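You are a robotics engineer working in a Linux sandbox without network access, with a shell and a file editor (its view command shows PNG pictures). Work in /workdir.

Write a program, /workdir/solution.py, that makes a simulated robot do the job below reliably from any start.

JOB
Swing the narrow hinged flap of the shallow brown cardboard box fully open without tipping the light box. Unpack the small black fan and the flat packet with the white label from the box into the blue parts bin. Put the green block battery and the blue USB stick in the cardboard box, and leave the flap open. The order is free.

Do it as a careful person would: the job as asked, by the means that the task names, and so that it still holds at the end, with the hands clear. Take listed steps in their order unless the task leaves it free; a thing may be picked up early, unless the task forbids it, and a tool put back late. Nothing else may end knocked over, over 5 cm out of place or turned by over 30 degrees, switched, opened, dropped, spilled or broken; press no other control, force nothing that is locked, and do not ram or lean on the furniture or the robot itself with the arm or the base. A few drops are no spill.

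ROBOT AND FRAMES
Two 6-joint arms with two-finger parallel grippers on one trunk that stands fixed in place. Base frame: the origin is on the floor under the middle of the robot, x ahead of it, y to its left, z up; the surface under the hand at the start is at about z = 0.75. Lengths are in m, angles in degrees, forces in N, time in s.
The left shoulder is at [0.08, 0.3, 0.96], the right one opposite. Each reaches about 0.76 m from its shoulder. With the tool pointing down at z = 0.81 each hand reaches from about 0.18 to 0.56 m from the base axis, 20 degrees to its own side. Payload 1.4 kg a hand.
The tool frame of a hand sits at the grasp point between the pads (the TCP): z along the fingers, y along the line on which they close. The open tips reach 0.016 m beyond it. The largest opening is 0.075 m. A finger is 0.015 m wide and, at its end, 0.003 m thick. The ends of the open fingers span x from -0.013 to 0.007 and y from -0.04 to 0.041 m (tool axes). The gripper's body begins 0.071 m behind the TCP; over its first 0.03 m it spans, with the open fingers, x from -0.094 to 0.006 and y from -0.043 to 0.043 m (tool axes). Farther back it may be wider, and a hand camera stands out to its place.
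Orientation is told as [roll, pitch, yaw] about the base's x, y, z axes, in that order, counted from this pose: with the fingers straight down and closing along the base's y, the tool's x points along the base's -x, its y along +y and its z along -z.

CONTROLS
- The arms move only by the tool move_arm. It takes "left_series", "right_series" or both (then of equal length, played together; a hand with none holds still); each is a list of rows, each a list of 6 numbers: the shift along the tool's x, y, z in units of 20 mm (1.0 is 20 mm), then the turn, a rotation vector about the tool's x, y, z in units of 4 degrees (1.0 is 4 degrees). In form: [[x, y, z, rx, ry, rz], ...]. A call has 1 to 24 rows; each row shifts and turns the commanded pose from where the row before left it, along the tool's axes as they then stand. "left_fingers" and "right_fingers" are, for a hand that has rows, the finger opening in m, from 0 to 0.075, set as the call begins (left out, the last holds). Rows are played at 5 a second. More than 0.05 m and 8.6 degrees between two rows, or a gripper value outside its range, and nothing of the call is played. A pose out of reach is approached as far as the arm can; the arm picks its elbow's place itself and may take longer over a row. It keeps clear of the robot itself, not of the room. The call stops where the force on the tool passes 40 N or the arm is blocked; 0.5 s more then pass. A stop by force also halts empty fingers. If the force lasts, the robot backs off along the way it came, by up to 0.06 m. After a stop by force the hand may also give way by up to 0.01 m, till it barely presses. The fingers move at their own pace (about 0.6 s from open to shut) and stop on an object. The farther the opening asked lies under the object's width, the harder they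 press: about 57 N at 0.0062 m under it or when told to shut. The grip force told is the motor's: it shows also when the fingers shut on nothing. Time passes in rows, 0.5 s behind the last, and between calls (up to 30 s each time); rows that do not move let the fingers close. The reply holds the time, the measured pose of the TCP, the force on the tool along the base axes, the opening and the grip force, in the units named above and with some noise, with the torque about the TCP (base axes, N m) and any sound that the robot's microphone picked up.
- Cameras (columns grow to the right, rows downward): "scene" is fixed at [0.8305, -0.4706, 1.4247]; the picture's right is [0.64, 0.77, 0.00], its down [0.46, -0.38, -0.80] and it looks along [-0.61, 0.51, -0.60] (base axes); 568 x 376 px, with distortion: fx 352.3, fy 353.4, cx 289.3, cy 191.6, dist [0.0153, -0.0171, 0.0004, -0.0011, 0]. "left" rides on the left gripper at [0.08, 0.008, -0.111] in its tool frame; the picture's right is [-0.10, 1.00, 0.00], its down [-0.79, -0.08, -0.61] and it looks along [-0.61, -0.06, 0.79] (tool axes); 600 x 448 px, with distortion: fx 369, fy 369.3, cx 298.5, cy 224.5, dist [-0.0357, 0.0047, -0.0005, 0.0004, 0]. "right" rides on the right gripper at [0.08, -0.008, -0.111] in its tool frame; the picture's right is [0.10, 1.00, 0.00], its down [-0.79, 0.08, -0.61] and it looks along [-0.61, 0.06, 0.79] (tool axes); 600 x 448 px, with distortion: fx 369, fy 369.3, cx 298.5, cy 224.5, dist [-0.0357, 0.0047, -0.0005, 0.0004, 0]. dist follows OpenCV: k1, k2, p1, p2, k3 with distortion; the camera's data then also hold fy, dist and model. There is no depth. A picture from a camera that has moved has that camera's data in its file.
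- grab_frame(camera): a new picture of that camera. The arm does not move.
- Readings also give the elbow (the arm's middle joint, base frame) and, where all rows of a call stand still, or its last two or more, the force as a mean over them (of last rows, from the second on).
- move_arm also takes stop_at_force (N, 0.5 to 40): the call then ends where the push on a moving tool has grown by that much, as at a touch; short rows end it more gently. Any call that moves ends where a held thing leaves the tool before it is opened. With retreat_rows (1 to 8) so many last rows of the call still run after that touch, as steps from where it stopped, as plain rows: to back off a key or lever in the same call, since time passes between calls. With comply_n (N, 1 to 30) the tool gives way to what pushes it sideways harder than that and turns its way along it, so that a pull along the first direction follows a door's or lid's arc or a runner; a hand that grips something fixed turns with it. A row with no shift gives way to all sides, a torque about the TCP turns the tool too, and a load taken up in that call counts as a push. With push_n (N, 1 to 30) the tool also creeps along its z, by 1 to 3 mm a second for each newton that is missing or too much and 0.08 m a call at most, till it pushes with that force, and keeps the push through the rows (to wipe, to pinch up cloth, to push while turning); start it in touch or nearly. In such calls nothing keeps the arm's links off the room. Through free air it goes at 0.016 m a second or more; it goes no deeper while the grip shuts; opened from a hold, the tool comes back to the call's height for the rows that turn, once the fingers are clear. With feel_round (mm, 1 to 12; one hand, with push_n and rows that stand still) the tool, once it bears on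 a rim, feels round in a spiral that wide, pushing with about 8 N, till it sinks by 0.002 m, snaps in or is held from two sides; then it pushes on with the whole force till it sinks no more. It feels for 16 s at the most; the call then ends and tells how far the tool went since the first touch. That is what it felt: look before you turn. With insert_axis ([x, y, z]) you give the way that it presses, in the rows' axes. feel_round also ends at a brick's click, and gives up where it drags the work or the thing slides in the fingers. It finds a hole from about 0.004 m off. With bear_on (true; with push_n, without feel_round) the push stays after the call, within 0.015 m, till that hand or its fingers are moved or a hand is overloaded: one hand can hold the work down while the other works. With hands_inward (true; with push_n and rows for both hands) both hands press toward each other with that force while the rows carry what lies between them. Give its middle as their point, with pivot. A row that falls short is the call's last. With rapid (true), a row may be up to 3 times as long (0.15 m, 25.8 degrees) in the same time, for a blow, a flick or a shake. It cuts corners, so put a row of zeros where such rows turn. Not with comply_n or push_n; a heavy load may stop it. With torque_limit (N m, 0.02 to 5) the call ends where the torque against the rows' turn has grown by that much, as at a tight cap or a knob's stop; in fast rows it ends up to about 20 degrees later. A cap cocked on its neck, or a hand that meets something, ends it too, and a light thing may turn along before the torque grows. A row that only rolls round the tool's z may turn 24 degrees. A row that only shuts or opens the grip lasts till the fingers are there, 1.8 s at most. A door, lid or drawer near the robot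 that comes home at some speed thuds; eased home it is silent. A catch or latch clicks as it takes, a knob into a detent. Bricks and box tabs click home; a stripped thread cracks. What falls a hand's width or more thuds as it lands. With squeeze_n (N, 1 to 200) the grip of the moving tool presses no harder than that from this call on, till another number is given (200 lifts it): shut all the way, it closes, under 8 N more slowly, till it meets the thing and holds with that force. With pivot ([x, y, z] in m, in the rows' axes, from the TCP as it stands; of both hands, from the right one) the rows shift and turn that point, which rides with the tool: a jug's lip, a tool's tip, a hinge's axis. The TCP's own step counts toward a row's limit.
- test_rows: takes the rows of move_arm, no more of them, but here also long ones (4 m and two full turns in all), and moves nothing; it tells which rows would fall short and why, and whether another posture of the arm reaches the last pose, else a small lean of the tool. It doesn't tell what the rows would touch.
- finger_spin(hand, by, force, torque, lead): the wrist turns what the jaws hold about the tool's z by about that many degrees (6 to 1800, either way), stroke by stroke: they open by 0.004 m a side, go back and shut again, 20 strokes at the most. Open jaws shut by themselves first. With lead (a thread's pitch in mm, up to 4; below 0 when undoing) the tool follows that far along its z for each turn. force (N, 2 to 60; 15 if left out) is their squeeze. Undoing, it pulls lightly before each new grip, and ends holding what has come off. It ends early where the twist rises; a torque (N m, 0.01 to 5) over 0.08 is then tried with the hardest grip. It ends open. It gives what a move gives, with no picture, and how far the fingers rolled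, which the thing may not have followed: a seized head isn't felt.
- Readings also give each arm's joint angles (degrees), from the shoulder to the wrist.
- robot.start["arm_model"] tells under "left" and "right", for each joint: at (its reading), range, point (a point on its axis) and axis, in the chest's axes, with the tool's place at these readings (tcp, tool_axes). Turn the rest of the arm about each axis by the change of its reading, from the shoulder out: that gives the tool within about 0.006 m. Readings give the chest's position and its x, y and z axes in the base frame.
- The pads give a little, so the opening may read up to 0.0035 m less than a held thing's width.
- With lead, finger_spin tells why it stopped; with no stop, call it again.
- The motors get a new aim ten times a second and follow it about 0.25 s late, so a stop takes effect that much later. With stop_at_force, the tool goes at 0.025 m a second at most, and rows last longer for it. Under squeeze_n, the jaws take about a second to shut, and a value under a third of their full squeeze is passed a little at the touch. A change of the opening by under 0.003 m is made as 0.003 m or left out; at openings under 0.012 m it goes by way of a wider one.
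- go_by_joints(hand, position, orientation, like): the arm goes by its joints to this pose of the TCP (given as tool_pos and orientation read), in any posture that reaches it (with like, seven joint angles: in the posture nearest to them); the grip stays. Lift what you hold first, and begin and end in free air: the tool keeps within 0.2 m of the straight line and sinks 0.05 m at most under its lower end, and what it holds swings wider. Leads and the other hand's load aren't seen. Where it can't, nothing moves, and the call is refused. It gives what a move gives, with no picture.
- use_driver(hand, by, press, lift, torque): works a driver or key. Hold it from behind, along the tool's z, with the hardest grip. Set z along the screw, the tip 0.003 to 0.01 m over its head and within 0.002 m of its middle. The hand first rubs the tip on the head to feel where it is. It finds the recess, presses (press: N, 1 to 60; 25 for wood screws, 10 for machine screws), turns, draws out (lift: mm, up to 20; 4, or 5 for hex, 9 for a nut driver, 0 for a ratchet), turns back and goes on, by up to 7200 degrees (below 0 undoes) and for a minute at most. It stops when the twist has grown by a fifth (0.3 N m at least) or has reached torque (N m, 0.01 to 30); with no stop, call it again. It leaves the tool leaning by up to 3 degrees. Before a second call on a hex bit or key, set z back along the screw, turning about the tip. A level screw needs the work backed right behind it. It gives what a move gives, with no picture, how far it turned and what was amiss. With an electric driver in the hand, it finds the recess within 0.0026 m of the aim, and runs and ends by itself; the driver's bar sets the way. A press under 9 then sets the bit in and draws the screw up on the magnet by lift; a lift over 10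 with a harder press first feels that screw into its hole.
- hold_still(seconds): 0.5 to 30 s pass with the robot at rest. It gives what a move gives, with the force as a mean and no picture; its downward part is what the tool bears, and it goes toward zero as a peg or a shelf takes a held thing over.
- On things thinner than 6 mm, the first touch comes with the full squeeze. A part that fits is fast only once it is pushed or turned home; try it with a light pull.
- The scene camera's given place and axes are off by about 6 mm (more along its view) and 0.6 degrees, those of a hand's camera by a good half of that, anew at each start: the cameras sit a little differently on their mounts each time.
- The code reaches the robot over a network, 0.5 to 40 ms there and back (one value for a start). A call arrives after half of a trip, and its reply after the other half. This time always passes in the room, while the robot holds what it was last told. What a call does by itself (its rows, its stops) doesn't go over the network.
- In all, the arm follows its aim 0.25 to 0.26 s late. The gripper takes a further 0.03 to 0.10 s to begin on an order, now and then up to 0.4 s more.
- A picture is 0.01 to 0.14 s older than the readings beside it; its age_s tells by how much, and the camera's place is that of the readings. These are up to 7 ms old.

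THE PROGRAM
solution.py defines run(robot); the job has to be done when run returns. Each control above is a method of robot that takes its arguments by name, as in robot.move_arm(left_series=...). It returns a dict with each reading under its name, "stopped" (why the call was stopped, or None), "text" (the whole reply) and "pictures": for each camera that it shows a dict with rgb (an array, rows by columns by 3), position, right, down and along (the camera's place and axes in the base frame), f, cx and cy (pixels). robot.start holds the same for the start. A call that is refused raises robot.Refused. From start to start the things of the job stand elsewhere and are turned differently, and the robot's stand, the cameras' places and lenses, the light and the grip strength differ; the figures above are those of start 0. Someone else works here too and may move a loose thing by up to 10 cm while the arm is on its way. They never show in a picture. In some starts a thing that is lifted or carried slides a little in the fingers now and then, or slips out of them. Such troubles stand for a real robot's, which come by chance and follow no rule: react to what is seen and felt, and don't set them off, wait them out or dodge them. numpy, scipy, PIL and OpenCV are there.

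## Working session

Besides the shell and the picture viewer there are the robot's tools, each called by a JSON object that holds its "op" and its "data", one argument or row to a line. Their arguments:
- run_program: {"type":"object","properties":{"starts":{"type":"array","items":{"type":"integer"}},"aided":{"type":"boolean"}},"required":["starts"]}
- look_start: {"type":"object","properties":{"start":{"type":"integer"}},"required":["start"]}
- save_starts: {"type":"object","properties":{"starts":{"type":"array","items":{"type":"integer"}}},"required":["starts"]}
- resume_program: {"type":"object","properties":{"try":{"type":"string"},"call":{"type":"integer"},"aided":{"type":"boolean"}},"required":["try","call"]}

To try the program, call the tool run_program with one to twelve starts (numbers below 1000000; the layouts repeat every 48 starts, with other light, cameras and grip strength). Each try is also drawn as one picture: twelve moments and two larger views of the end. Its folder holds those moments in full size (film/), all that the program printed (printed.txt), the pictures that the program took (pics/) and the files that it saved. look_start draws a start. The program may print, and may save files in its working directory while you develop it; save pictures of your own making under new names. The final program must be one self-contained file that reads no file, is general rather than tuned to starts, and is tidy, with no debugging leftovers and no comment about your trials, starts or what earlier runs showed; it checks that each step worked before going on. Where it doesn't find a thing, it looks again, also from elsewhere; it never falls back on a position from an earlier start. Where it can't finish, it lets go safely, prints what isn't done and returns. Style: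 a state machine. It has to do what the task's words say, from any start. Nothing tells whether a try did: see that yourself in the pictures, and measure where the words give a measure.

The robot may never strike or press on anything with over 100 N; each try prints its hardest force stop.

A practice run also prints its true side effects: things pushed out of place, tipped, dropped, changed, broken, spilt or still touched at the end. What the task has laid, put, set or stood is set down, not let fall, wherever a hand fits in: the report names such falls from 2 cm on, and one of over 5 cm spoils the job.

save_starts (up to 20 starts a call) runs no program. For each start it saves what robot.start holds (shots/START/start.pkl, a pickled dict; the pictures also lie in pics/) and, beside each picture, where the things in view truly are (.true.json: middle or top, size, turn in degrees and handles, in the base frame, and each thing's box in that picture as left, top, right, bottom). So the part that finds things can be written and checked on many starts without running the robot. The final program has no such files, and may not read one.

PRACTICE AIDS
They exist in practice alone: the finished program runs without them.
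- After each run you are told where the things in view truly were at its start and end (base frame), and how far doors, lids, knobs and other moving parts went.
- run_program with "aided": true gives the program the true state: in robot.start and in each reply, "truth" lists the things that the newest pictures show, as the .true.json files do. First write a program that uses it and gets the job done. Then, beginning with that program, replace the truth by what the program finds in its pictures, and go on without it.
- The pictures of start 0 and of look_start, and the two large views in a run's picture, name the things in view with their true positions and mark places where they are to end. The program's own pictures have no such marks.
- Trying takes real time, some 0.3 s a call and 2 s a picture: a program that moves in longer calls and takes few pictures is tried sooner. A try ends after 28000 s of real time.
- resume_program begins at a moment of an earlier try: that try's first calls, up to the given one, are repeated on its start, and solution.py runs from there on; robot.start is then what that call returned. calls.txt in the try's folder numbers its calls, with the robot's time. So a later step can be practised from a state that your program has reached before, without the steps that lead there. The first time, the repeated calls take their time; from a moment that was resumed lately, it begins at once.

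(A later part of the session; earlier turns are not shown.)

{"op": "run_program", "data": {
  "starts": [33,35,36,37,38,39,40,46],
  "aided": true
}}

```text
start 33: the program ran to its end; ended at 521 s after 203 calls; force stops 0; side effects: none; picture: runs/022_start33/film.png
truly, at the start (base frame, m): mailer flap middle [0.58, -0.183, 0.784], turned to 190.0 degrees (shut 190.0, open 0.0); spare case fan middle [0.556, -0.167, 0.766], turned -88.0 degrees; blue parts bin middle [0.457, 0.314, 0.812], turned -120.0 degrees; screw packet middle [0.565, -0.105, 0.76], turned 0.0 degrees; block battery middle [0.411, 0.083, 0.774], turned -14.0 degrees; open mailer box top [0.565, -0.125, 0.754], turned -90.0 degrees; usb stick middle [0.49, 0.031, 0.754], turned -146.0 degrees; open desktop computer middle [0.507, -0.398, 0.919], turned -161.0 degrees; hard drive middle [0.37, -0.408, 1.009], turned -161.0 degrees; memory module middle [0.468, -0.432, 1.001], turned -161.0 degrees; usb plug middle [0.594, -0.283, 0.754], turned -155.0 degrees; open mailer box middle [0.565, -0.125, 0.765], turned -88.0 degrees; usb lead middle [0.68, -0.138, 0.768]; cross screwdriver middle [0.635, 0.295, 0.765], turned -86.0 degrees; grey network lead middle [0.718, -0.196, 0.755]; video lead middle [0.672, -0.533, 0.794]
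truly, at the end (base frame, m): mailer flap middle [0.587, -0.225, 0.771], turned to 1.8 degrees (shut 190.0, open 0.0); spare case fan middle [0.407, 0.345, 0.766], turned 150.0 degrees; blue parts bin middle [0.457, 0.314, 0.812], turned -120.0 degrees; screw packet middle [0.46, 0.314, 0.76], turned 150.0 degrees; block battery middle [0.508, -0.132, 0.778], turned 152.0 degrees; open mailer box top [0.569, -0.127, 0.754], turned -89.0 degrees; usb stick middle [0.588, -0.127, 0.758], turned -178.0 degrees; hard drive middle [0.37, -0.408, 1.009], turned -161.0 degrees; disc tray middle [0.354, -0.411, 0.844], slid to 0.0 (shut 0.0, open 0.09); disc eject button middle [0.304, -0.429, 0.855], slid to -0.0 (shut 0.0, open 0.002); memory module middle [0.468, -0.432, 1.001], turned -161.0 degrees; open desktop computer middle [0.507, -0.398, 0.919], turned -161.0 degrees; usb plug middle [0.565, -0.31, 0.758], turned -179.0 degrees; open mailer box middle [0.569, -0.127, 0.765], turned -87.0 degrees; usb lead middle [0.679, -0.187, 0.762]; cross screwdriver middle [0.635, 0.295, 0.765], turned -86.0 degrees
truly, parts that move: mailer flap turns from 190 (shut) to 0 (open) degrees: 190 at the start, -0 to 190 on the way, 1.8 at the end; dock erase button slides from 0 (shut) to 2 (open) mm: -0 at the start, -0 to -0 on the way, -0 at the end; dock test button slides from 0 (shut) to 2 (open) mm: -0 at the start, -0 to -0 on the way, -0 at the end; dock clone button slides from 0 (shut) to 2 (open) mm: -0 at the start, -0 to -0 on the way, -0 at the end; disc tray slides from 0 (shut) to 90 (open) mm: 0 at the start, 0 to 0 on the way, 0 at the end; disc eject button slides from 0 (shut) to 2 (open) mm: -0 at the start, -0 to -0 on the way, -0 at the end
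done

start 35: the program ran to its end; ended at 568 s after 218 calls; force stops 0; side effects: none; picture: runs/022_start35/film.png
truly, at the start (base frame, m): mailer flap middle [0.53, -0.233, 0.784], turned to 190.0 degrees (shut 190.0, open 0.0); spare case fan middle [0.506, -0.217, 0.766], turned -88.0 degrees; blue parts bin middle [0.415, 0.246, 0.812], turned 16.0 degrees; screw packet middle [0.515, -0.155, 0.76], turned 0.0 degrees; block battery middle [0.422, -0.029, 0.774], turned 38.0 degrees; open mailer box top [0.515, -0.175, 0.754], turned -90.0 degrees; usb stick middle [0.476, -0.005, 0.754], turned -96.0 degrees; open desktop computer middle [0.457, -0.448, 0.919], turned -161.0 degrees; usb plug middle [0.544, -0.333, 0.754], turned -155.0 degrees; hard drive middle [0.32, -0.458, 1.009], turned -161.0 degrees; memory module middle [0.418, -0.482, 1.001], turned -161.0 degrees; open mailer box middle [0.515, -0.175, 0.765], turned -88.0 degrees; cross screwdriver middle [0.585, 0.245, 0.765], turned -86.0 degrees; usb lead middle [0.63, -0.188, 0.768]; hard drive middle [0.642, 0.405, 0.76], turned -89.0 degrees; keyboard and mouse receiver middle [0.631, -0.411, 1.039], turned -161.0 degrees
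truly, at the end (base frame, m): mailer flap middle [0.535, -0.274, 0.771], turned to 1.6 degrees (shut 190.0, open 0.0); spare case fan middle [0.399, 0.304, 0.766], turned 17.0 degrees; blue parts bin middle [0.415, 0.246, 0.812], turned 16.0 degrees; screw packet middle [0.425, 0.218, 0.76], turned -72.0 degrees; block battery middle [0.559, -0.178, 0.778], turned 122.0 degrees; open mailer box top [0.518, -0.176, 0.754], turned -90.0 degrees; usb stick middle [0.462, -0.161, 0.758], turned 152.0 degrees; hard drive middle [0.32, -0.458, 1.009], turned -161.0 degrees; memory module middle [0.418, -0.482, 1.001], turned -161.0 degrees; open desktop computer middle [0.457, -0.448, 0.919], turned -161.0 degrees; open mailer box middle [0.518, -0.176, 0.765], turned -88.0 degrees; usb plug middle [0.513, -0.361, 0.757], turned -179.0 degrees; keyboard and mouse receiver middle [0.631, -0.411, 1.039], turned -161.0 degrees; usb lead middle [0.627, -0.238, 0.762]; cross screwdriver middle [0.585, 0.245, 0.765], turned -86.0 degrees; hard drive middle [0.642, 0.405, 0.76], turned -89.0 degrees
truly, parts that move: mailer flap turns from 190 (shut) to 0 (open) degrees: 190 at the start, -0 to 190 on the way, 1.6 at the end; dock erase button slides from 0 (shut) to 2 (open) mm: -0 at the start, -0 to -0 on the way, -0 at the end; dock clone button slides from 0 (shut) to 2 (open) mm: -0 at the start, -0 to -0 on the way, -0 at the end; dock test button slides from 0 (shut) to 2 (open) mm: -0 at the start, -0 to -0 on the way, -0 at the end
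done

start 36: the program ran to its end; ended at 501 s after 196 calls; force stops 0; side effects: none; picture: runs/022_start36/film.png
truly, at the start (base frame, m): mailer flap middle [0.48, -0.233, 0.784], turned to 190.0 degrees (shut 190.0, open 0.0); spare case fan middle [0.456, -0.217, 0.766], turned -88.0 degrees; blue parts bin middle [0.396, 0.263, 0.812], turned -178.0 degrees; screw packet middle [0.465, -0.155, 0.76], turned 0.0 degrees; block battery middle [0.328, 0.019, 0.774], turned 138.0 degrees; open mailer box top [0.465, -0.175, 0.754], turned -90.0 degrees; usb stick middle [0.46, 0.032, 0.754], turned -9.0 degrees; open desktop computer middle [0.407, -0.448, 0.919], turned -161.0 degrees; usb plug middle [0.494, -0.333, 0.754], turned -155.0 degrees; cross screwdriver middle [0.535, 0.245, 0.765], turned -86.0 degrees; open mailer box middle [0.465, -0.175, 0.765], turned -88.0 degrees; hard drive middle [0.27, -0.458, 1.009], turned -161.0 degrees; usb lead middle [0.58, -0.188, 0.768]; hard drive middle [0.592, 0.405, 0.76], turned -89.0 degrees; grey network lead middle [0.618, -0.246, 0.755]; keyboard and mouse receiver middle [0.581, -0.411, 1.039], turned -161.0 degrees
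truly, at the end (base frame, m): mailer flap middle [0.482, -0.274, 0.772], turned to 5.1 degrees (shut 190.0, open 0.0); spare case fan middle [0.402, 0.389, 0.766], turned -88.0 degrees; blue parts bin middle [0.407, 0.33, 0.812], turned -178.0 degrees; screw packet middle [0.408, 0.284, 0.76], turned -178.0 degrees; block battery middle [0.507, -0.178, 0.778], turned 91.0 degrees; open mailer box top [0.465, -0.175, 0.754], turned -90.0 degrees; usb stick middle [0.447, -0.186, 0.758], turned 91.0 degrees; hard drive middle [0.27, -0.458, 1.009], turned -161.0 degrees; open desktop computer middle [0.407, -0.448, 0.919], turned -161.0 degrees; open mailer box middle [0.465, -0.175, 0.765], turned -88.0 degrees; usb plug middle [0.463, -0.361, 0.757], turned 179.0 degrees; keyboard and mouse receiver middle [0.581, -0.411, 1.039], turned -161.0 degrees; usb lead middle [0.575, -0.237, 0.763]; grey network lead middle [0.618, -0.246, 0.755]; cross screwdriver middle [0.535, 0.245, 0.765], turned -86.0 degrees; hard drive middle [0.592, 0.405, 0.76], turned -89.0 degrees
truly, parts that move: mailer flap turns from 190 (shut) to 0 (open) degrees: 190 at the start, 4.9 to 190 on the way, 5.1 at the end; dock erase button slides from 0 (shut) to 2 (open) mm: -0 at the start, -0 to -0 on the way, -0 at the end; dock clone button slides from 0 (shut) to 2 (open) mm: -0 at the start, -0 to -0 on the way, -0 at the end; dock test button slides from 0 (shut) to 2 (open) mm: -0 at the start, -0 to -0 on the way, -0 at the end
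done

start 37: the program ran to its end; ended at 534 s after 207 calls; force stops 0; side effects: none; picture: runs/022_start37/film.png
truly, at the start (base frame, m): mailer flap middle [0.58, -0.183, 0.784], turned to 190.0 degrees (shut 190.0, open 0.0); spare case fan middle [0.556, -0.167, 0.766], turned -88.0 degrees; blue parts bin middle [0.456, 0.313, 0.812], turned 112.0 degrees; screw packet middle [0.565, -0.105, 0.76], turned 0.0 degrees; block battery middle [0.467, 0.012, 0.774], turned -40.0 degrees; open mailer box top [0.565, -0.125, 0.754], turned -90.0 degrees; usb stick middle [0.485, 0.072, 0.754], turned -48.0 degrees; disc tray middle [0.354, -0.411, 0.844], slid to 0.0 (shut 0.0, open 0.09); open desktop computer middle [0.507, -0.398, 0.919], turned -161.0 degrees; hard drive middle [0.37, -0.408, 1.009], turned -161.0 degrees; memory module middle [0.468, -0.432, 1.001], turned -161.0 degrees; usb plug middle [0.594, -0.283, 0.754], turned -155.0 degrees; cross screwdriver middle [0.635, 0.295, 0.765], turned -86.0 degrees; open mailer box middle [0.565, -0.125, 0.765], turned -88.0 degrees; usb lead middle [0.68, -0.138, 0.768]; hard drive middle [0.692, 0.455, 0.76], turned -89.0 degrees
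truly, at the end (base frame, m): mailer flap middle [0.583, -0.224, 0.77], turned to 0.8 degrees (shut 190.0, open 0.0); spare case fan middle [0.397, 0.289, 0.766], turned 21.0 degrees; blue parts bin middle [0.456, 0.313, 0.812], turned 112.0 degrees; screw packet middle [0.451, 0.311, 0.76], turned -70.0 degrees; block battery middle [0.503, -0.132, 0.778], turned -56.0 degrees; open mailer box top [0.565, -0.126, 0.754], turned -89.0 degrees; usb stick middle [0.567, -0.118, 0.758], turned 93.0 degrees; hard drive middle [0.37, -0.408, 1.009], turned -161.0 degrees; disc tray middle [0.354, -0.411, 0.844], slid to 0.0 (shut 0.0, open 0.09); disc eject button middle [0.304, -0.429, 0.855], slid to -0.0 (shut 0.0, open 0.002); memory module middle [0.468, -0.432, 1.001], turned -161.0 degrees; open desktop computer middle [0.507, -0.398, 0.919], turned -161.0 degrees; usb plug middle [0.565, -0.311, 0.757], turned -179.0 degrees; open mailer box middle [0.565, -0.126, 0.765], turned -87.0 degrees; usb lead middle [0.676, -0.186, 0.762]; cross screwdriver middle [0.635, 0.295, 0.765], turned -86.0 degrees
truly, parts that move: mailer flap turns from 190 (shut) to 0 (open) degrees: 190 at the start, -0 to 190 on the way, 0.8 at the end; disc tray slides from 0 (shut) to 90 (open) mm: 0 at the start, 0 to 0 on the way, 0 at the end; dock erase button slides from 0 (shut) to 2 (open) mm: -0 at the start, -0 to -0 on the way, -0 at the end; dock test button slides from 0 (shut) to 2 (open) mm: -0 at the start, -0 to -0 on the way, -0 at the end; dock clone button slides from 0 (shut) to 2 (open) mm: -0 at the start, -0 to -0 on the way, -0 at the end; disc eject button slides from 0 (shut) to 2 (open) mm: -0 at the start, -0 to -0 on the way, -0 at the end
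done

start 38: the program ran to its end; ended at 711 s after 263 calls; force stops 0; side effects: none; picture: runs/022_start38/film.png
truly, at the start (base frame, m): mailer flap middle [0.58, -0.183, 0.784], turned to 190.0 degrees (shut 190.0, open 0.0); spare case fan middle [0.556, -0.167, 0.766], turned -88.0 degrees; blue parts bin middle [0.484, 0.346, 0.812], turned 7.0 degrees; screw packet middle [0.565, -0.105, 0.76], turned 0.0 degrees; block battery middle [0.441, 0.047, 0.774], turned -43.0 degrees; open mailer box top [0.565, -0.125, 0.754], turned -90.0 degrees; usb stick middle [0.534, 0.144, 0.754], turned -101.0 degrees; open desktop computer middle [0.507, -0.398, 0.919], turned -161.0 degrees; usb plug middle [0.594, -0.283, 0.754], turned -155.0 degrees; open mailer box middle [0.565, -0.125, 0.765], turned -88.0 degrees; usb lead middle [0.68, -0.138, 0.768]; cross screwdriver middle [0.635, 0.295, 0.765], turned -86.0 degrees; grey network lead middle [0.718, -0.196, 0.755]; grey network lead middle [0.741, -0.208, 0.756]; grey network lead middle [0.761, -0.236, 0.757]; cable tie middle [0.784, -0.284, 0.752], turned -22.0 degrees
truly, at the end (base frame, m): mailer flap middle [0.589, -0.228, 0.771], turned to 2.3 degrees (shut 190.0, open 0.0); spare case fan middle [0.478, 0.412, 0.766], turned -172.0 degrees; blue parts bin middle [0.484, 0.346, 0.812], turned 7.0 degrees; screw packet middle [0.498, 0.285, 0.76], turned -170.0 degrees; block battery middle [0.526, -0.132, 0.778], turned 122.0 degrees; open mailer box top [0.571, -0.13, 0.754], turned -89.0 degrees; usb stick middle [0.554, -0.096, 0.758], turned 152.0 degrees; hard drive middle [0.37, -0.408, 1.009], turned -161.0 degrees; disc eject button middle [0.304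, -0.429, 0.855], slid to -0.0 (shut 0.0, open 0.002); disc tray middle [0.354, -0.411, 0.844], slid to 0.0 (shut 0.0, open 0.09); open desktop computer middle [0.507, -0.398, 0.919], turned -161.0 degrees; usb plug middle [0.564, -0.31, 0.758], turned -180.0 degrees; open mailer box middle [0.571, -0.13, 0.765], turned -87.0 degrees; cross screwdriver middle [0.635, 0.295, 0.765], turned -86.0 degrees; usb lead middle [0.679, -0.188, 0.762]
truly, parts that move: mailer flap turns from 190 (shut) to 0 (open) degrees: 190 at the start, -0 to 190 on the way, 2.3 at the end; dock test button slides from 0 (shut) to 2 (open) mm: -0 at the start, -0 to -0 on the way, -0 at the end; dock clone button slides from 0 (shut) to 2 (open) mm: -0 at the start, -0 to -0 on the way, -0 at the end; dock erase button slides from 0 (shut) to 2 (open) mm: -0 at the start, -0 to -0 on the way, -0 at the end; disc eject button slides from 0 (shut) to 2 (open) mm: -0 at the start, -0 to -0 on the way, -0 at the end; disc tray slides from 0 (shut) to 90 (open) mm: 0 at the start, 0 to 0 on the way, 0 at the end
fan: the right hand was stopped: stopped in row 9 (right hand): the held thing left the tool; the commanded pose is now the measured one
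fan: the right hand was stopped: stopped in row 6 (right hand): the held thing left the tool; the commanded pose is now the measured one
packet: the fingers met something on the way down
done

start 39: the program ran to its end; ended at 551 s after 207 calls; force stops 0; side effects: none; picture: runs/022_start39/film.png
truly, at the start (base frame, m): mailer flap middle [0.53, -0.233, 0.784], turned to 190.0 degrees (shut 190.0, open 0.0); spare case fan middle [0.506, -0.217, 0.766], turned -88.0 degrees; blue parts bin middle [0.439, 0.205, 0.812], turned -6.0 degrees; screw packet middle [0.515, -0.155, 0.76], turned 0.0 degrees; block battery middle [0.496, 0.003, 0.774], turned -22.0 degrees; open mailer box top [0.515, -0.175, 0.754], turned -90.0 degrees; usb stick middle [0.435, 0.01, 0.754], turned 134.0 degrees; open desktop computer middle [0.457, -0.448, 0.919], turned -161.0 degrees; usb plug middle [0.544, -0.333, 0.754], turned -155.0 degrees; open mailer box middle [0.515, -0.175, 0.765], turned -88.0 degrees; cross screwdriver middle [0.585, 0.245, 0.765], turned -86.0 degrees; usb lead middle [0.63, -0.188, 0.768]; hard drive middle [0.642, 0.405, 0.76], turned -89.0 degrees; keyboard and mouse receiver middle [0.631, -0.411, 1.039], turned -161.0 degrees; grey network lead middle [0.668, -0.246, 0.755]; grey network lead middle [0.691, -0.258, 0.756]
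truly, at the end (base frame, m): mailer flap middle [0.53, -0.273, 0.77], turned to 0.3 degrees (shut 190.0, open 0.0); spare case fan middle [0.447, 0.264, 0.766], turned 174.0 degrees; blue parts bin middle [0.438, 0.205, 0.812], turned -6.0 degrees; screw packet middle [0.436, 0.159, 0.76], turned 173.0 degrees; block battery middle [0.496, -0.172, 0.778], turned -57.0 degrees; open mailer box top [0.513, -0.175, 0.754], turned -90.0 degrees; usb stick middle [0.557, -0.153, 0.758], turned 92.0 degrees; open desktop computer middle [0.457, -0.448, 0.919], turned -161.0 degrees; open mailer box middle [0.513, -0.175, 0.765], turned -88.0 degrees; usb plug middle [0.513, -0.361, 0.758], turned -180.0 degrees; keyboard and mouse receiver middle [0.631, -0.411, 1.039], turned -161.0 degrees; usb lead middle [0.624, -0.236, 0.762]; cross screwdriver middle [0.585, 0.245, 0.765], turned -86.0 degrees; grey network lead middle [0.668, -0.246, 0.755]; hard drive middle [0.642, 0.405, 0.76], turned -89.0 degrees; hard drive middle [0.643, 0.534, 0.76], turned -91.0 degrees
truly, parts that move: mailer flap turns from 190 (shut) to 0 (open) degrees: 190 at the start, -0 to 190 on the way, 0.3 at the end; dock erase button slides from 0 (shut) to 2 (open) mm: -0 at the start, -0 to -0 on the way, -0 at the end; dock clone button slides from 0 (shut) to 2 (open) mm: -0 at the start, -0 to -0 on the way, -0 at the end; dock test button slides from 0 (shut) to 2 (open) mm: -0 at the start, -0 to -0 on the way, -0 at the end
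done

start 40: the program ran to its end; ended at 509 s after 206 calls; force stops 0; side effects: none; picture: runs/022_start40/film.png
truly, at the start (base frame, m): mailer flap middle [0.53, -0.233, 0.784], turned to 190.0 degrees (shut 190.0, open 0.0); spare case fan middle [0.506, -0.217, 0.766], turned -88.0 degrees; blue parts bin middle [0.409, 0.312, 0.812], turned -87.0 degrees; screw packet middle [0.515, -0.155, 0.76], turned 0.0 degrees; block battery middle [0.392, 0.018, 0.774], turned 131.0 degrees; open mailer box top [0.515, -0.175, 0.754], turned -90.0 degrees; usb stick middle [0.466, 0.112, 0.754], turned 60.0 degrees; open desktop computer middle [0.457, -0.448, 0.919], turned -161.0 degrees; usb plug middle [0.544, -0.333, 0.754], turned -155.0 degrees; open mailer box middle [0.515, -0.175, 0.765], turned -88.0 degrees; hard drive middle [0.32, -0.458, 1.009], turned -161.0 degrees; memory module middle [0.418, -0.482, 1.001], turned -161.0 degrees; cross screwdriver middle [0.585, 0.245, 0.765], turned -86.0 degrees; usb lead middle [0.63, -0.188, 0.768]; keyboard and mouse receiver middle [0.631, -0.411, 1.039], turned -161.0 degrees; grey network lead middle [0.668, -0.246, 0.755]
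truly, at the end (base frame, m): mailer flap middle [0.532, -0.274, 0.77], turned to 0.2 degrees (shut 190.0, open 0.0); spare case fan middle [0.352, 0.308, 0.766], turned -87.0 degrees; blue parts bin middle [0.409, 0.312, 0.812], turned -87.0 degrees; screw packet middle [0.413, 0.311, 0.76], turned -88.0 degrees; block battery middle [0.453, -0.179, 0.778], turned 122.0 degrees; open mailer box top [0.515, -0.176, 0.754], turned -90.0 degrees; usb stick middle [0.528, -0.163, 0.758], turned -28.0 degrees; hard drive middle [0.32, -0.458, 1.009], turned -161.0 degrees; memory module middle [0.418, -0.482, 1.001], turned -161.0 degrees; open desktop computer middle [0.457, -0.448, 0.919], turned -161.0 degrees; open mailer box middle [0.515, -0.176, 0.765], turned -88.0 degrees; usb plug middle [0.513, -0.361, 0.757], turned -179.0 degrees; keyboard and mouse receiver middle [0.631, -0.411, 1.039], turned -161.0 degrees; usb lead middle [0.625, -0.238, 0.762]; cross screwdriver middle [0.585, 0.245, 0.765], turned -86.0 degrees; hard drive middle [0.642, 0.405, 0.76], turned -89.0 degrees
truly, parts that move: mailer flap turns from 190 (shut) to 0 (open) degrees: 190 at the start, -0 to 190 on the way, 0.2 at the end; dock erase button slides from 0 (shut) to 2 (open) mm: -0 at the start, -0 to -0 on the way, -0 at the end; dock test button slides from 0 (shut) to 2 (open) mm: -0 at the start, -0 to -0 on the way, -0 at the end; dock clone button slides from 0 (shut) to 2 (open) mm: -0 at the start, -0 to -0 on the way, -0 at the end
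done

start 46: the program ran to its end; ended at 669 s after 241 calls; force stops 0; side effects: none; picture: runs/022_start46/film.png
truly, at the start (base frame, m): mailer flap middle [0.58, -0.183, 0.784], turned to 190.0 degrees (shut 190.0, open 0.0); spare case fan middle [0.556, -0.167, 0.766], turned -88.0 degrees; blue parts bin middle [0.503, 0.299, 0.812], turned 180.0 degrees; screw packet middle [0.565, -0.105, 0.76], turned 0.0 degrees; block battery middle [0.514, 0.131, 0.774], turned -172.0 degrees; open mailer box top [0.565, -0.125, 0.754], turned -90.0 degrees; usb stick middle [0.555, 0.101, 0.754], turned 77.0 degrees; open desktop computer middle [0.507, -0.398, 0.919], turned -161.0 degrees; usb plug middle [0.594, -0.283, 0.754], turned -155.0 degrees; ctrl key middle [0.419, -0.521, 0.767], slid to -0.0 (shut 0.0, open 0.003); shift key middle [0.437, -0.533, 0.768], slid to -0.0 (shut 0.0, open 0.003); cross screwdriver middle [0.635, 0.295, 0.765], turned -86.0 degrees; fn key middle [0.417, -0.545, 0.767], slid to -0.0 (shut 0.0, open 0.003); open mailer box middle [0.565, -0.125, 0.765], turned -88.0 degrees; keyboard and mouse receiver middle [0.681, -0.361, 1.039], turned -161.0 degrees; usb lead middle [0.68, -0.138, 0.768]
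truly, at the end (base frame, m): mailer flap middle [0.584, -0.224, 0.771], turned to 2.4 degrees (shut 190.0, open 0.0); spare case fan middle [0.502, 0.235, 0.766], turned 179.0 degrees; blue parts bin middle [0.502, 0.299, 0.812], turned 180.0 degrees; screw packet middle [0.501, 0.342, 0.76], turned -91.0 degrees; block battery middle [0.567, -0.128, 0.778], turned 92.0 degrees; open mailer box top [0.566, -0.126, 0.754], turned -89.0 degrees; usb stick middle [0.52, -0.119, 0.758], turned -57.0 degrees; hard drive middle [0.37, -0.408, 1.009], turned -161.0 degrees; disc tray middle [0.354, -0.411, 0.844], slid to 0.0 (shut 0.0, open 0.09); open desktop computer middle [0.507, -0.398, 0.919], turned -161.0 degrees; usb plug middle [0.565, -0.312, 0.757], turned -179.0 degrees; ctrl key middle [0.419, -0.521, 0.767], slid to -0.0 (shut 0.0, open 0.003); open mailer box middle [0.566, -0.126, 0.765], turned -87.0 degrees; shift key middle [0.437, -0.533, 0.768], slid to -0.0 (shut 0.0, open 0.003); fn key middle [0.417, -0.545, 0.767], slid to -0.0 (shut 0.0, open 0.003); keyboard and mouse receiver middle [0.681, -0.361, 1.039], turned -161.0 degrees
truly, parts that move: mailer flap turns from 190 (shut) to 0 (open) degrees: 190 at the start, -0 to 190 on the way, 2.4 at the end; ctrl key slides from 0 (shut) to 3 (open) mm: -0 at the start, -0 to -0 on the way, -0 at the end; shift key slides from 0 (shut) to 3 (open) mm: -0 at the start, -0 to -0 on the way, -0 at the end; fn key slides from 0 (shut) to 3 (open) mm: -0 at the start, -0 to -0 on the way, -0 at the end; dock erase button slides from 0 (shut) to 2 (open) mm: -0 at the start, -0 to -0 on the way, -0 at the end; dock test button slides from 0 (shut) to 2 (open) mm: -0 at the start, -0 to -0 on the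 way, -0 at the end; dock clone button slides from 0 (shut) to 2 (open) mm: -0 at the start, -0 to -0 on the way, -0 at the end; disc tray slides from 0 (shut) to 90 (open) mm: 0 at the start, 0 to 0 on the way, 0 at the end
done
```

```bash
cd /workdir && grep -n -v "  play\|    view\|  stay\|  see " runs/022_start38/log.txt | cut -c1-170 | head -90; echo; grep -n -A22 "OPEN_FLAP" runs/022_start36/log.txt | cut -c1-170 | head -50
```

```text
1:   0/0 #0 SURVEY survey
12:  12/30 #5 CALIBRATE survey
57: 100/198 #43   cal left [2.0 -2.2 3.1 -1.1 0.0 1.5] [1.2 -2.2 -0.6] mount [-2.6 -4.6 3.1]
58: 100/198 #43   cal right [1.1 -0.5 0.7 -2.9 0.5 1.5] [-1.4 2.0 1.8] mount [-1.6 5.0 0.9]
59: 100/199 #43   box [568 -111 765] 3.1 cpu 22.6
60: 100/199 #43 OPEN_FLAP flap
77: 154/272 #56 CHECK_FLAP flap
85: 172/302 #62   fits dir  88 1 111121 11138#96      3899851111223899
86: 172/302 #62   fits dir  58   2111328983    1 11 11         11 111 
89: 172/303 #62   flap 193
90: 172/303 #62 APPROACH fan
91: 172/303 #62 PLAN fan
92: 172/306 #62   plan right -> None cost 1.4 lean 4 roll -75 open 75 cpu 2.5
111: 194/344 #69 PICK fan
115: 205/361 #73    !! stopped in row 9 (right hand): the held thing left the tool; the commanded pose is now the measured one {}
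117: 205/361 #73 TROUBLE the right hand was stopped: stopped in row 9 (right hand): the held thing left the tool; the commanded pose is now the measured one
118: 205/361 #73 RECOVER fan
121: 211/369 #76 APPROACH fan
122: 211/369 #76 FIND fan fan
129: 224/397 #80 PLAN fan
130: 224/400 #80   plan right -> None cost 1.5 lean 4 roll -71 open 75 cpu 2.7
148: 243/434 #86 PICK fan
152: 254/450 #90    !! stopped in row 6 (right hand): the held thing left the tool; the commanded pose is now the measured one {}
154: 254/450 #90 TROUBLE the right hand was stopped: stopped in row 6 (right hand): the held thing left the tool; the commanded pose is now the measured one
155: 254/450 #90 RECOVER fan
158: 260/459 #93 APPROACH packet
159: 260/459 #93 PLAN packet
160: 260/463 #93   plan right -> None cost 3.1 lean 10 roll 103 open 75 cpu 3.1
176: 279/506 #100 PICK packet
181: 289/528 #104 CARRY packet
190: 292/545 #107   release cost 3.9 [400 120 756]
191: 292/545 #107 PLACE packet
201: 308/571 #114 FIND packet packet
217: 332/601 #124 APPROACH packet
218: 332/601 #124 PLAN packet
219: 332/605 #124   plan right -> None cost 2.7 lean 0 roll 107 open 75 cpu 3.4
235: 353/637 #131 PICK packet
240: 364/653 #135 CARRY packet
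249: 367/669 #138   release cost 3.7 [400 120 756]
250: 367/669 #138 PLACE packet
259: 383/692 #145 APPROACH packet
260: 383/692 #145 PLAN packet
261: 383/695 #145   plan left -> bin cost 2.5 lean 10 roll 113 open 71 cpu 2.6
276: 407/737 #153 PICK packet
278: 411/742 #154 TROUBLE the fingers met something on the way down
279: 411/742 #154 RECOVER packet
282: 417/749 #157 APPROACH packet
283: 417/749 #157 PLAN packet
284: 417/754 #157   plan left -> bin cost 3.0 lean 10 roll 26 open 75 cpu 2.4
297: 430/778 #163 PICK packet
303: 443/795 #168 CARRY packet
313: 454/834 #172   release cost 1.1 [490 301 760]
314: 454/834 #172 PLACE packet
325: 470/860 #180 APPROACH packet
326: 470/860 #180 APPROACH battery
327: 470/860 #180 PLAN battery
328: 470/869 #180   plan right -> box cost 4.1 lean 0 roll 100 open 44 cpu 3.6
344: 492/905 #187 PICK battery
349: 504/920 #191 CARRY battery
362: 512/950 #195   release cost 0.1 [529 -117 776]
363: 512/950 #195 PLACE battery
375: 532/978 #204 APPROACH battery
376: 532/978 #204 APPROACH stick
377: 532/978 #204 PLAN stick
378: 532/984 #204   plan left -> box cost 8.0 lean 30 roll -105 open 44 cpu 4.8
393: 559/1025 #211 PICK stick
399: 573/1042 #216 CARRY stick
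409: 582/1069 #219   release cost 5.2 [584 -90 758]
410: 582/1069 #219 PLACE stick
422: 601/1096 #228 APPROACH stick
423: 601/1096 #228 APPROACH fan
424: 601/1096 #228 FIND fan fan
435: 630/1149 #235 PLAN fan
436: 630/1151 #235   plan left -> bin cost 4.0 lean 0 roll -60 open 75 cpu 1.8
452: 646/1180 #241 PICK fan
457: 658/1196 #245 CARRY fan
468: 666/1223 #248   release cost 2.3 [469 419 766]
469: 666/1223 #248 PLACE fan
480: 684/1248 #256 APPROACH fan
481: 684/1248 #256 INSPECT fan
494: 705/1278 #262 LEAVE fan
496: 711/1283 #263 peak MB 455 cpu 201

59:  87/185 #41 OPEN_FLAP flap
60- 118/215 #42     play r 18 [461 -193 922] miss [-0.5 -0.8 -0.3] w75.0 F [-4 -4 -1] 
61- 118/217 #43     view 18 right
62- 118/219 #43   see box [18] 0.38 [454 -186 765] yaw 1 [210 155 30] err [-11 -11 0] moved [-3 -1]
63- 118/220 #43   see packet [18] 0.96 [457 -165 760] yaw 0 [55 45 12] err [-8 -10 0] moved [-1 -1]
64- 124/225 #44     play r 2 [461 -193 922] miss [0.6 0.2 -0.4] w0.0 F [-2 -1 -1] {'right_fingers': 0.0, 'squeeze_n': 30}
65- 128/232 #45     play r 19 [500 -161 875] miss [0.0 0.9 0.0] w0.0 F [6 4 1] 
66- 128/234 #46     view 19 right
67- 128/235 #47     view 20 scene
68- 128/236 #47   see box [19, 20] 0.27 [479 -185 765] yaw 1 [210 155 30] err [14 -10 0] moved [25 1]
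69- 128/237 #47   stay box [19, 20] 0.24 [459 -185 765] yaw 0 [210 155 30] err [-6 -10 0] moved [5 1]
70- 132/241 #48     play r 10 [500 -196 795] miss [-0.5 -1.1 -0.3] w0.0 F [6 5 -2] 
71- 134/243 #49     play r 8 [501 -198 778] miss [-0.1 0.4 0.5] w0.0 F [0 1 1] 
72- 136/246 #50     play r 8 [501 -217 775] miss [-0.3 0.8 -2.3] w0.0 F [-0 0 0] 
73- 140/253 #51     play r 15 [502 -254 826] miss [0.2 0.7 -0.4] w0.0 F [5 4 -2] 
74- 143/261 #52     play r 15 [501 -294 782] miss [-1.0 -0.8 0.1] w0.0 F [-3 -0 1] 
75- 146/265 #53     play r 10 [502 -263 889] miss [-0.1 0.1 -3.0] w0.0 F [1 -0 -1] 
76- 147/268 #54     play r 2 [502 -263 892] miss [0.4 -0.2 -0.1] w75.0 F [2 0 -1] {'right_fingers': 0.075}
77- 147/268 #54 CHECK_FLAP flap
78- 151/275 #55     play r 19 [448 -197 922] miss [-0.5 -0.8 -0.6] w75.0 F [5 2 2] 
79- 151/276 #56     view 21 right
80- 151/277 #56   see box [21] 0.37 [456 -186 765] yaw 0 [210 155 30] err [-9 -11 0] moved [2 0]
81- 156/284 #57     play r 18 [400 -190 910] miss [0.1 1.0 0.0] w75.0 F [2 2 0] 
```

```bash
cd /workdir && sed -n 92,160p runs/022_start38/log.txt | cut -c1-170; sed -n 190,216p runs/022_start38/log.txt | cut -c1-170;  sed -n 260,281p runs/022_start38/log.txt | cut -c1-170; sed -n 423,436p runs/022_start38/log.txt | cut -c1-170
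```

```text
 172/306 #62   plan right -> None cost 1.4 lean 4 roll -75 open 75 cpu 2.5
 177/310 #63     play r 2 [545 -122 918] miss [-0.1 -0.2 -0.6] w75.0 F [-2 0 1] {'right_fingers': 0.075}
 181/315 #64     play r 18 [504 -138 896] miss [-0.7 -0.1 -0.0] w75.0 F [-1 -1 -0] 
 185/320 #65     play r 18 [556 -156 884] miss [-1.7 -0.3 -0.9] w75.0 F [-8 -4 -2] 
 185/321 #66     view 23 scene
 185/322 #66   see battery [23] 0.14 [428 147 772] yaw 20 [26 18 45] err [-13 100 -2] moved [-14 88]
 185/322 #66   stay battery [23] -0.00 [442 59 772] yaw -13 [26 18 45] err [1 12 -2] moved [-0 -0]
 185/323 #66   see bin [23] 0.87 [480 361 812] yaw 98 [235 148 125] err [-4 15 0] moved [0 1]
 185/324 #66   see box [23] 0.21 [622 -105 765] yaw -8 [210 155 30] err [57 21 0] moved [54 7]
 185/325 #66   stay box [23] 0.22 [568 -112 765] yaw 3 [210 155 30] err [3 14 0] moved [0 -0]
 185/325 #66   see packet [23] 0.11 [611 -96 760] yaw 94 [55 45 12] err [46 10 0] moved [41 -5]
 185/326 #66   stay packet [23] -0.00 [570 -91 760] yaw -8 [55 45 12] err [5 15 0] moved [-0 -0]
 185/326 #66   see stick [23] 0.23 [562 195 754] yaw 110 [44 18 9] err [28 51 0] moved [28 29]
 185/326 #66   stay stick [23] -0.00 [534 165 754] yaw -11 [44 18 9] err [0 21 0] moved [-0 -0]
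 185/331 #67     view 24 right
 185/335 #67   see fan [24] 0.79 [563 -150 766] yaw 96 [60 60 25] err [6 18 0] moved [-0 5]
 194/340 #68     play r 8 [562 -152 814] miss [0.4 -1.0 -0.5] w75.0 F [-4 -0 1] {'right_fingers': 0.075}
 194/342 #69     view 25 right
 194/343 #69   see fan [25] 0.77 [564 -153 766] yaw 4 [60 60 25] err [7 15 0] moved [1 -3]
 194/344 #69 PICK fan
 198/349 #70     play r 9 [564 -153 786] miss [-0.4 0.4 -0.6] w75.0 F [-1 -0 1] 
 200/353 #71     play r 9 [563 -154 775] miss [-0.5 0.2 0.3] w75.0 F [1 1 2] 
 202/356 #72     play r 2 [562 -154 774] miss [-1.5 -0.1 -1.0] w60.2 F [5 2 2] {'right_fingers': 0.0, 'squeeze_n': 30}
 205/361 #73    !! stopped in row 9 (right hand): the held thing left the tool; the commanded pose is now the measured one {}
 205/361 #73     play r 12 [560 -155 871] miss [2.1 -0.6 -13.8] w20.5 F [-9 -3 -1] 
 205/361 #73 TROUBLE the right hand was stopped: stopped in row 9 (right hand): the held thing left the tool; the commanded pose is now the measured one
 205/361 #73 RECOVER fan
 209/366 #75     play r 9 [560 -156 921] miss [-0.9 -1.0 -8.8] w0.0 F [-3 -2 -1] 
 211/369 #76     play r 2 [561 -155 925] miss [-0.1 -0.6 -4.8] w75.0 F [-1 -1 -2] {'right_fingers': 0.075}
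 211/369 #76 APPROACH fan
 211/369 #76 FIND fan fan
 215/374 #77     play r 17 [307 -256 960] miss [0.9 0.8 0.5] w75.0 F [2 1 1] 
 215/375 #78     view 26 scene
 215/381 #78   see fan [26] 0.69 [566 -153 766] yaw 5 [60 60 25] err [6 15 0] 
 224/390 #79     play r 21 [536 -123 927] miss [-0.6 -1.2 -0.5] w75.0 F [-11 -7 -2] 
 224/392 #80     view 27 right
 224/397 #80   see fan [27] 0.76 [565 -153 766] yaw 0 [60 60 25] err [5 15 0] 
 224/397 #80 PLAN fan
 224/400 #80   plan right -> None cost 1.5 lean 4 roll -71 open 75 cpu 2.7
 232/407 #81     play r 2 [537 -123 927] miss [0.0 -0.2 -0.1] w75.0 F [-5 -4 -1] {'right_fingers': 0.075}
 234/411 #82     play r 10 [558 -154 884] miss [-0.8 -0.1 -0.6] w75.0 F [-6 -1 -1] 
 234/412 #83     view 28 scene
 234/413 #83   see battery [28] 0.14 [400 133 772] yaw 20 [26 18 45] err [-41 86 -2] moved [-42 74]
 234/413 #83   stay battery [28] -0.00 [442 59 772] yaw -13 [26 18 45] err [1 12 -2] moved [-0 -0]
 234/414 #83   see bin [28] 0.87 [480 361 812] yaw 98 [235 148 125] err [-4 15 0] moved [0 1]
 234/415 #83   see box [28] 0.21 [622 -104 765] yaw -8 [210 155 30] err [56 22 0] moved [54 8]
 234/415 #83   stay box [28] 0.21 [568 -111 765] yaw 3 [210 155 30] err [2 15 0] moved [0 1]
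 234/416 #83   see packet [28] 0.11 [615 -85 760] yaw 90 [55 45 12] err [49 21 0] moved [45 6]
 234/416 #83   stay packet [28] -0.00 [570 -91 760] yaw -8 [55 45 12] err [4 15 0] moved [-0 -0]
 234/416 #83   see stick [28] 0.23 [574 203 754] yaw 113 [44 18 9] err [40 59 0] moved [40 38]
 234/417 #83   stay stick [28] -0.00 [534 165 754] yaw -11 [44 18 9] err [0 21 0] moved [-0 -0]
 234/422 #84     view 29 right
 234/424 #84   see fan [29] 0.77 [568 -152 766] yaw 180 [60 60 25] err [8 16 0] moved [3 1]
 243/430 #85     play r 9 [568 -152 816] miss [1.2 0.8 1.0] w75.0 F [-2 -0 1] {'right_fingers': 0.075}
 243/431 #86     view 30 right
 243/432 #86   see fan [30] 0.76 [567 -153 766] yaw 180 [60 60 25] err [7 15 0] moved [-1 -1]
 243/434 #86 PICK fan
 248/438 #87     play r 9 [568 -153 787] miss [1.7 0.7 -0.3] w75.0 F [6 1 1] 
 250/442 #88     play r 9 [566 -154 774] miss [-0.5 -0.5 -0.6] w75.0 F [-6 -2 2] 
 252/446 #89     play r 2 [567 -154 774] miss [0.4 -0.2 -0.8] w60.3 F [1 -0 3] {'right_fingers': 0.0, 'squeeze_n': 30}
 254/450 #90    !! stopped in row 6 (right hand): the held thing left the tool; the commanded pose is now the measured one {}
 254/450 #90     play r 12 [566 -154 830] miss [4.9 0.2 -54.3] w32.2 F [-2 -2 -1] 
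 254/450 #90 TROUBLE the right hand was stopped: stopped in row 6 (right hand): the held thing left the tool; the commanded pose is now the measured one
 254/450 #90 RECOVER fan
 258/457 #92     play r 11 [563 -156 924] miss [-1.1 -0.3 -5.9] w0.0 F [2 1 -2] 
 260/459 #93     play r 2 [562 -156 924] miss [-1.6 -0.3 -5.8] w75.0 F [1 0 -2] {'right_fingers': 0.075}
 260/459 #93 APPROACH packet
 260/459 #93 PLAN packet
 260/463 #93   plan right -> None cost 3.1 lean 10 roll 103 open 75 cpu 3.1
 292/545 #107   release cost 3.9 [400 120 756]
 292/545 #107 PLACE packet
 298/551 #108     play r 11 [404 117 817] miss [2.4 -0.2 10.6] w57.2 F [2 -0 5] 
 300/556 #109     play r 9 [396 125 783] miss [-4.6 5.9 4.0] w57.1 F [1 2 2] 
 303/560 #110     play r 9 [394 124 771] miss [-5.8 4.4 3.8] w57.1 F [2 2 4] 
 304/562 #111     play r 2 [392 122 771] miss [-8.2 3.0 4.1] w65.9 F [3 2 3] {'right_fingers': 0.066}
 307/567 #112     play r 12 [406 107 869] miss [-1.8 0.7 -6.9] w66.1 F [0 0 -0] 
 308/568 #113     play r 2 [406 107 869] miss [-1.6 0.5 -6.3] w75.0 F [6 4 0] {'right_fingers': 0.075}
 308/570 #114     view 36 right
 308/570 #114   see packet [36] 0.28 [417 68 756] yaw 120 [55 45 12] err [-138 176 -4] moved [17 -52]
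 308/571 #114   stay packet [36] -0.01 [398 123 756] yaw 30 [55 45 12] err [-157 231 -4] moved [-2 3]
 308/571 #114 FIND packet packet
 312/575 #115     play r 15 [307 -254 958] miss [0.6 2.2 -1.8] w75.0 F [4 0 1] 
 315/578 #116     play l 13 [403 141 945] miss [-2.8 0.7 -2.8] w75.0 F [-4 1 -0] 
 315/579 #117     view 37 left
 315/579 #117   see packet [37] 0.30 [423 74 756] yaw 33 [55 45 12] err [-132 182 -4] moved [23 -46]
 315/579 #117   stay packet [37] -0.00 [399 121 756] yaw 30 [55 45 12] err [-156 229 -4] moved [-1 1]
 319/582 #118     play l 13 [278 424 960] miss [2.0 -1.0 -0.0] w75.0 F [6 2 2] 
 319/583 #119     view 38 scene
 319/584 #119   see packet [38] 0.84 [559 -94 760] yaw 0 [55 45 12] err [4 14 0] 
 323/588 #120     play l 13 [393 161 921] miss [1.0 1.2 0.3] w75.0 F [-2 -0 -0] 
 323/590 #121     view 39 left
 323/590 #121   see packet [39] 0.33 [422 74 756] yaw 33 [55 45 12] err [-133 182 -4] 
 327/594 #122     play l 12 [274 423 959] miss [-2.5 -1.8 -1.2] w75.0 F [1 1 -0] 
 332/599 #123     play r 22 [521 -88 945] miss [-0.2 0.9 -2.9] w75.0 F [4 1 2] 
 332/600 #124     view 40 right
 332/601 #124   see packet [40] 0.97 [560 -91 760] yaw 0 [55 45 12] err [5 17 0] 
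 383/692 #145 PLAN packet
 383/695 #145   plan left -> bin cost 2.5 lean 10 roll 113 open 71 cpu 2.6
 390/703 #146     play r 15 [306 -257 959] miss [-0.2 -0.8 -1.3] w75.0 F [4 2 1] 
 390/705 #147     play l 2 [273 424 959] miss [-1.8 0.1 0.2] w70.9 F [1 1 0] {'left_fingers': 0.071}
 397/715 #148     play l 18 [384 322 943] miss [2.0 -0.7 -0.1] w70.9 F [-4 2 -2] 
 401/720 #149     play l 18 [389 114 876] miss [1.1 1.5 -0.7] w70.9 F [-2 1 1] 
 401/721 #150     view 47 scene
 401/722 #150   see battery [47] 0.64 [459 32 772] yaw 114 [26 18 45] err [3 13 -2] moved [-0 -1]
 401/722 #150   see bin [47] 0.65 [482 362 812] yaw 99 [235 148 125] err [-2 16 0] moved [2 2]
 401/723 #150   see box [47] 0.74 [573 -116 765] yaw 4 [210 155 30] err [3 13 0] moved [5 -4]
 401/723 #150   see stick [47] 0.62 [536 167 754] yaw 82 [44 18 9] err [2 23 0] moved [1 1]
 401/727 #151     view 48 left
 401/727 #151   see packet [48] 0.87 [397 121 756] yaw 29 [55 45 12] err [-3 12 0] moved [-4 1]
 407/732 #152     play l 8 [394 119 809] miss [-0.2 -0.9 0.7] w70.9 F [-0 -1 1] {'left_fingers': np.float64(0.071)}
 407/733 #153     view 49 left
 407/734 #153   see packet [49] 0.86 [398 122 756] yaw 30 [55 45 12] err [-2 13 0] moved [0 1]
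 407/737 #153 PICK packet
 411/742 #154     play l 8 [405 117 793] miss [7.9 -4.4 12.5] w70.9 F [-2 -0 8] 
 411/742 #154 TROUBLE the fingers met something on the way down
 411/742 #154 RECOVER packet
 416/748 #156     play l 15 [406 119 931] miss [0.4 2.0 0.5] w70.9 F [0 1 -2] 
 417/749 #157     play l 2 [406 120 932] miss [0.7 2.6 1.5] w75.0 F [-0 -0 -2] {'left_fingers': 0.075}
 601/1096 #228 APPROACH fan
 601/1096 #228 FIND fan fan
 611/1114 #229     play l 21 [277 426 960] miss [0.9 0.9 -0.4] w74.9 F [4 2 1] 
 611/1115 #230     view 71 scene
 611/1118 #230   see fan [71] 0.74 [433 64 762] yaw 31 [60 60 25] err [2 12 0] 
 619/1127 #231     play r 19 [523 -130 896] miss [-0.4 1.1 1.0] w75.0 F [2 2 1] 
 619/1128 #232     view 72 right
 619/1131 #232   see fan [72] 0.28 [330 -109 762] yaw 80 [60 60 25] err [-101 -161 0] 
 626/1140 #233     play r 19 [307 -257 960] miss [1.0 -0.6 0.1] w75.0 F [3 1 0] 
 630/1144 #234     play l 14 [426 88 935] miss [1.9 1.2 -0.1] w74.9 F [-5 1 -2] 
 630/1146 #235     view 73 left
 630/1149 #235   see fan [73] 0.90 [435 62 762] yaw 31 [60 60 25] err [4 10 0] 
 630/1149 #235 PLAN fan
 630/1151 #235   plan left -> bin cost 4.0 lean 0 roll -60 open 75 cpu 1.8
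```

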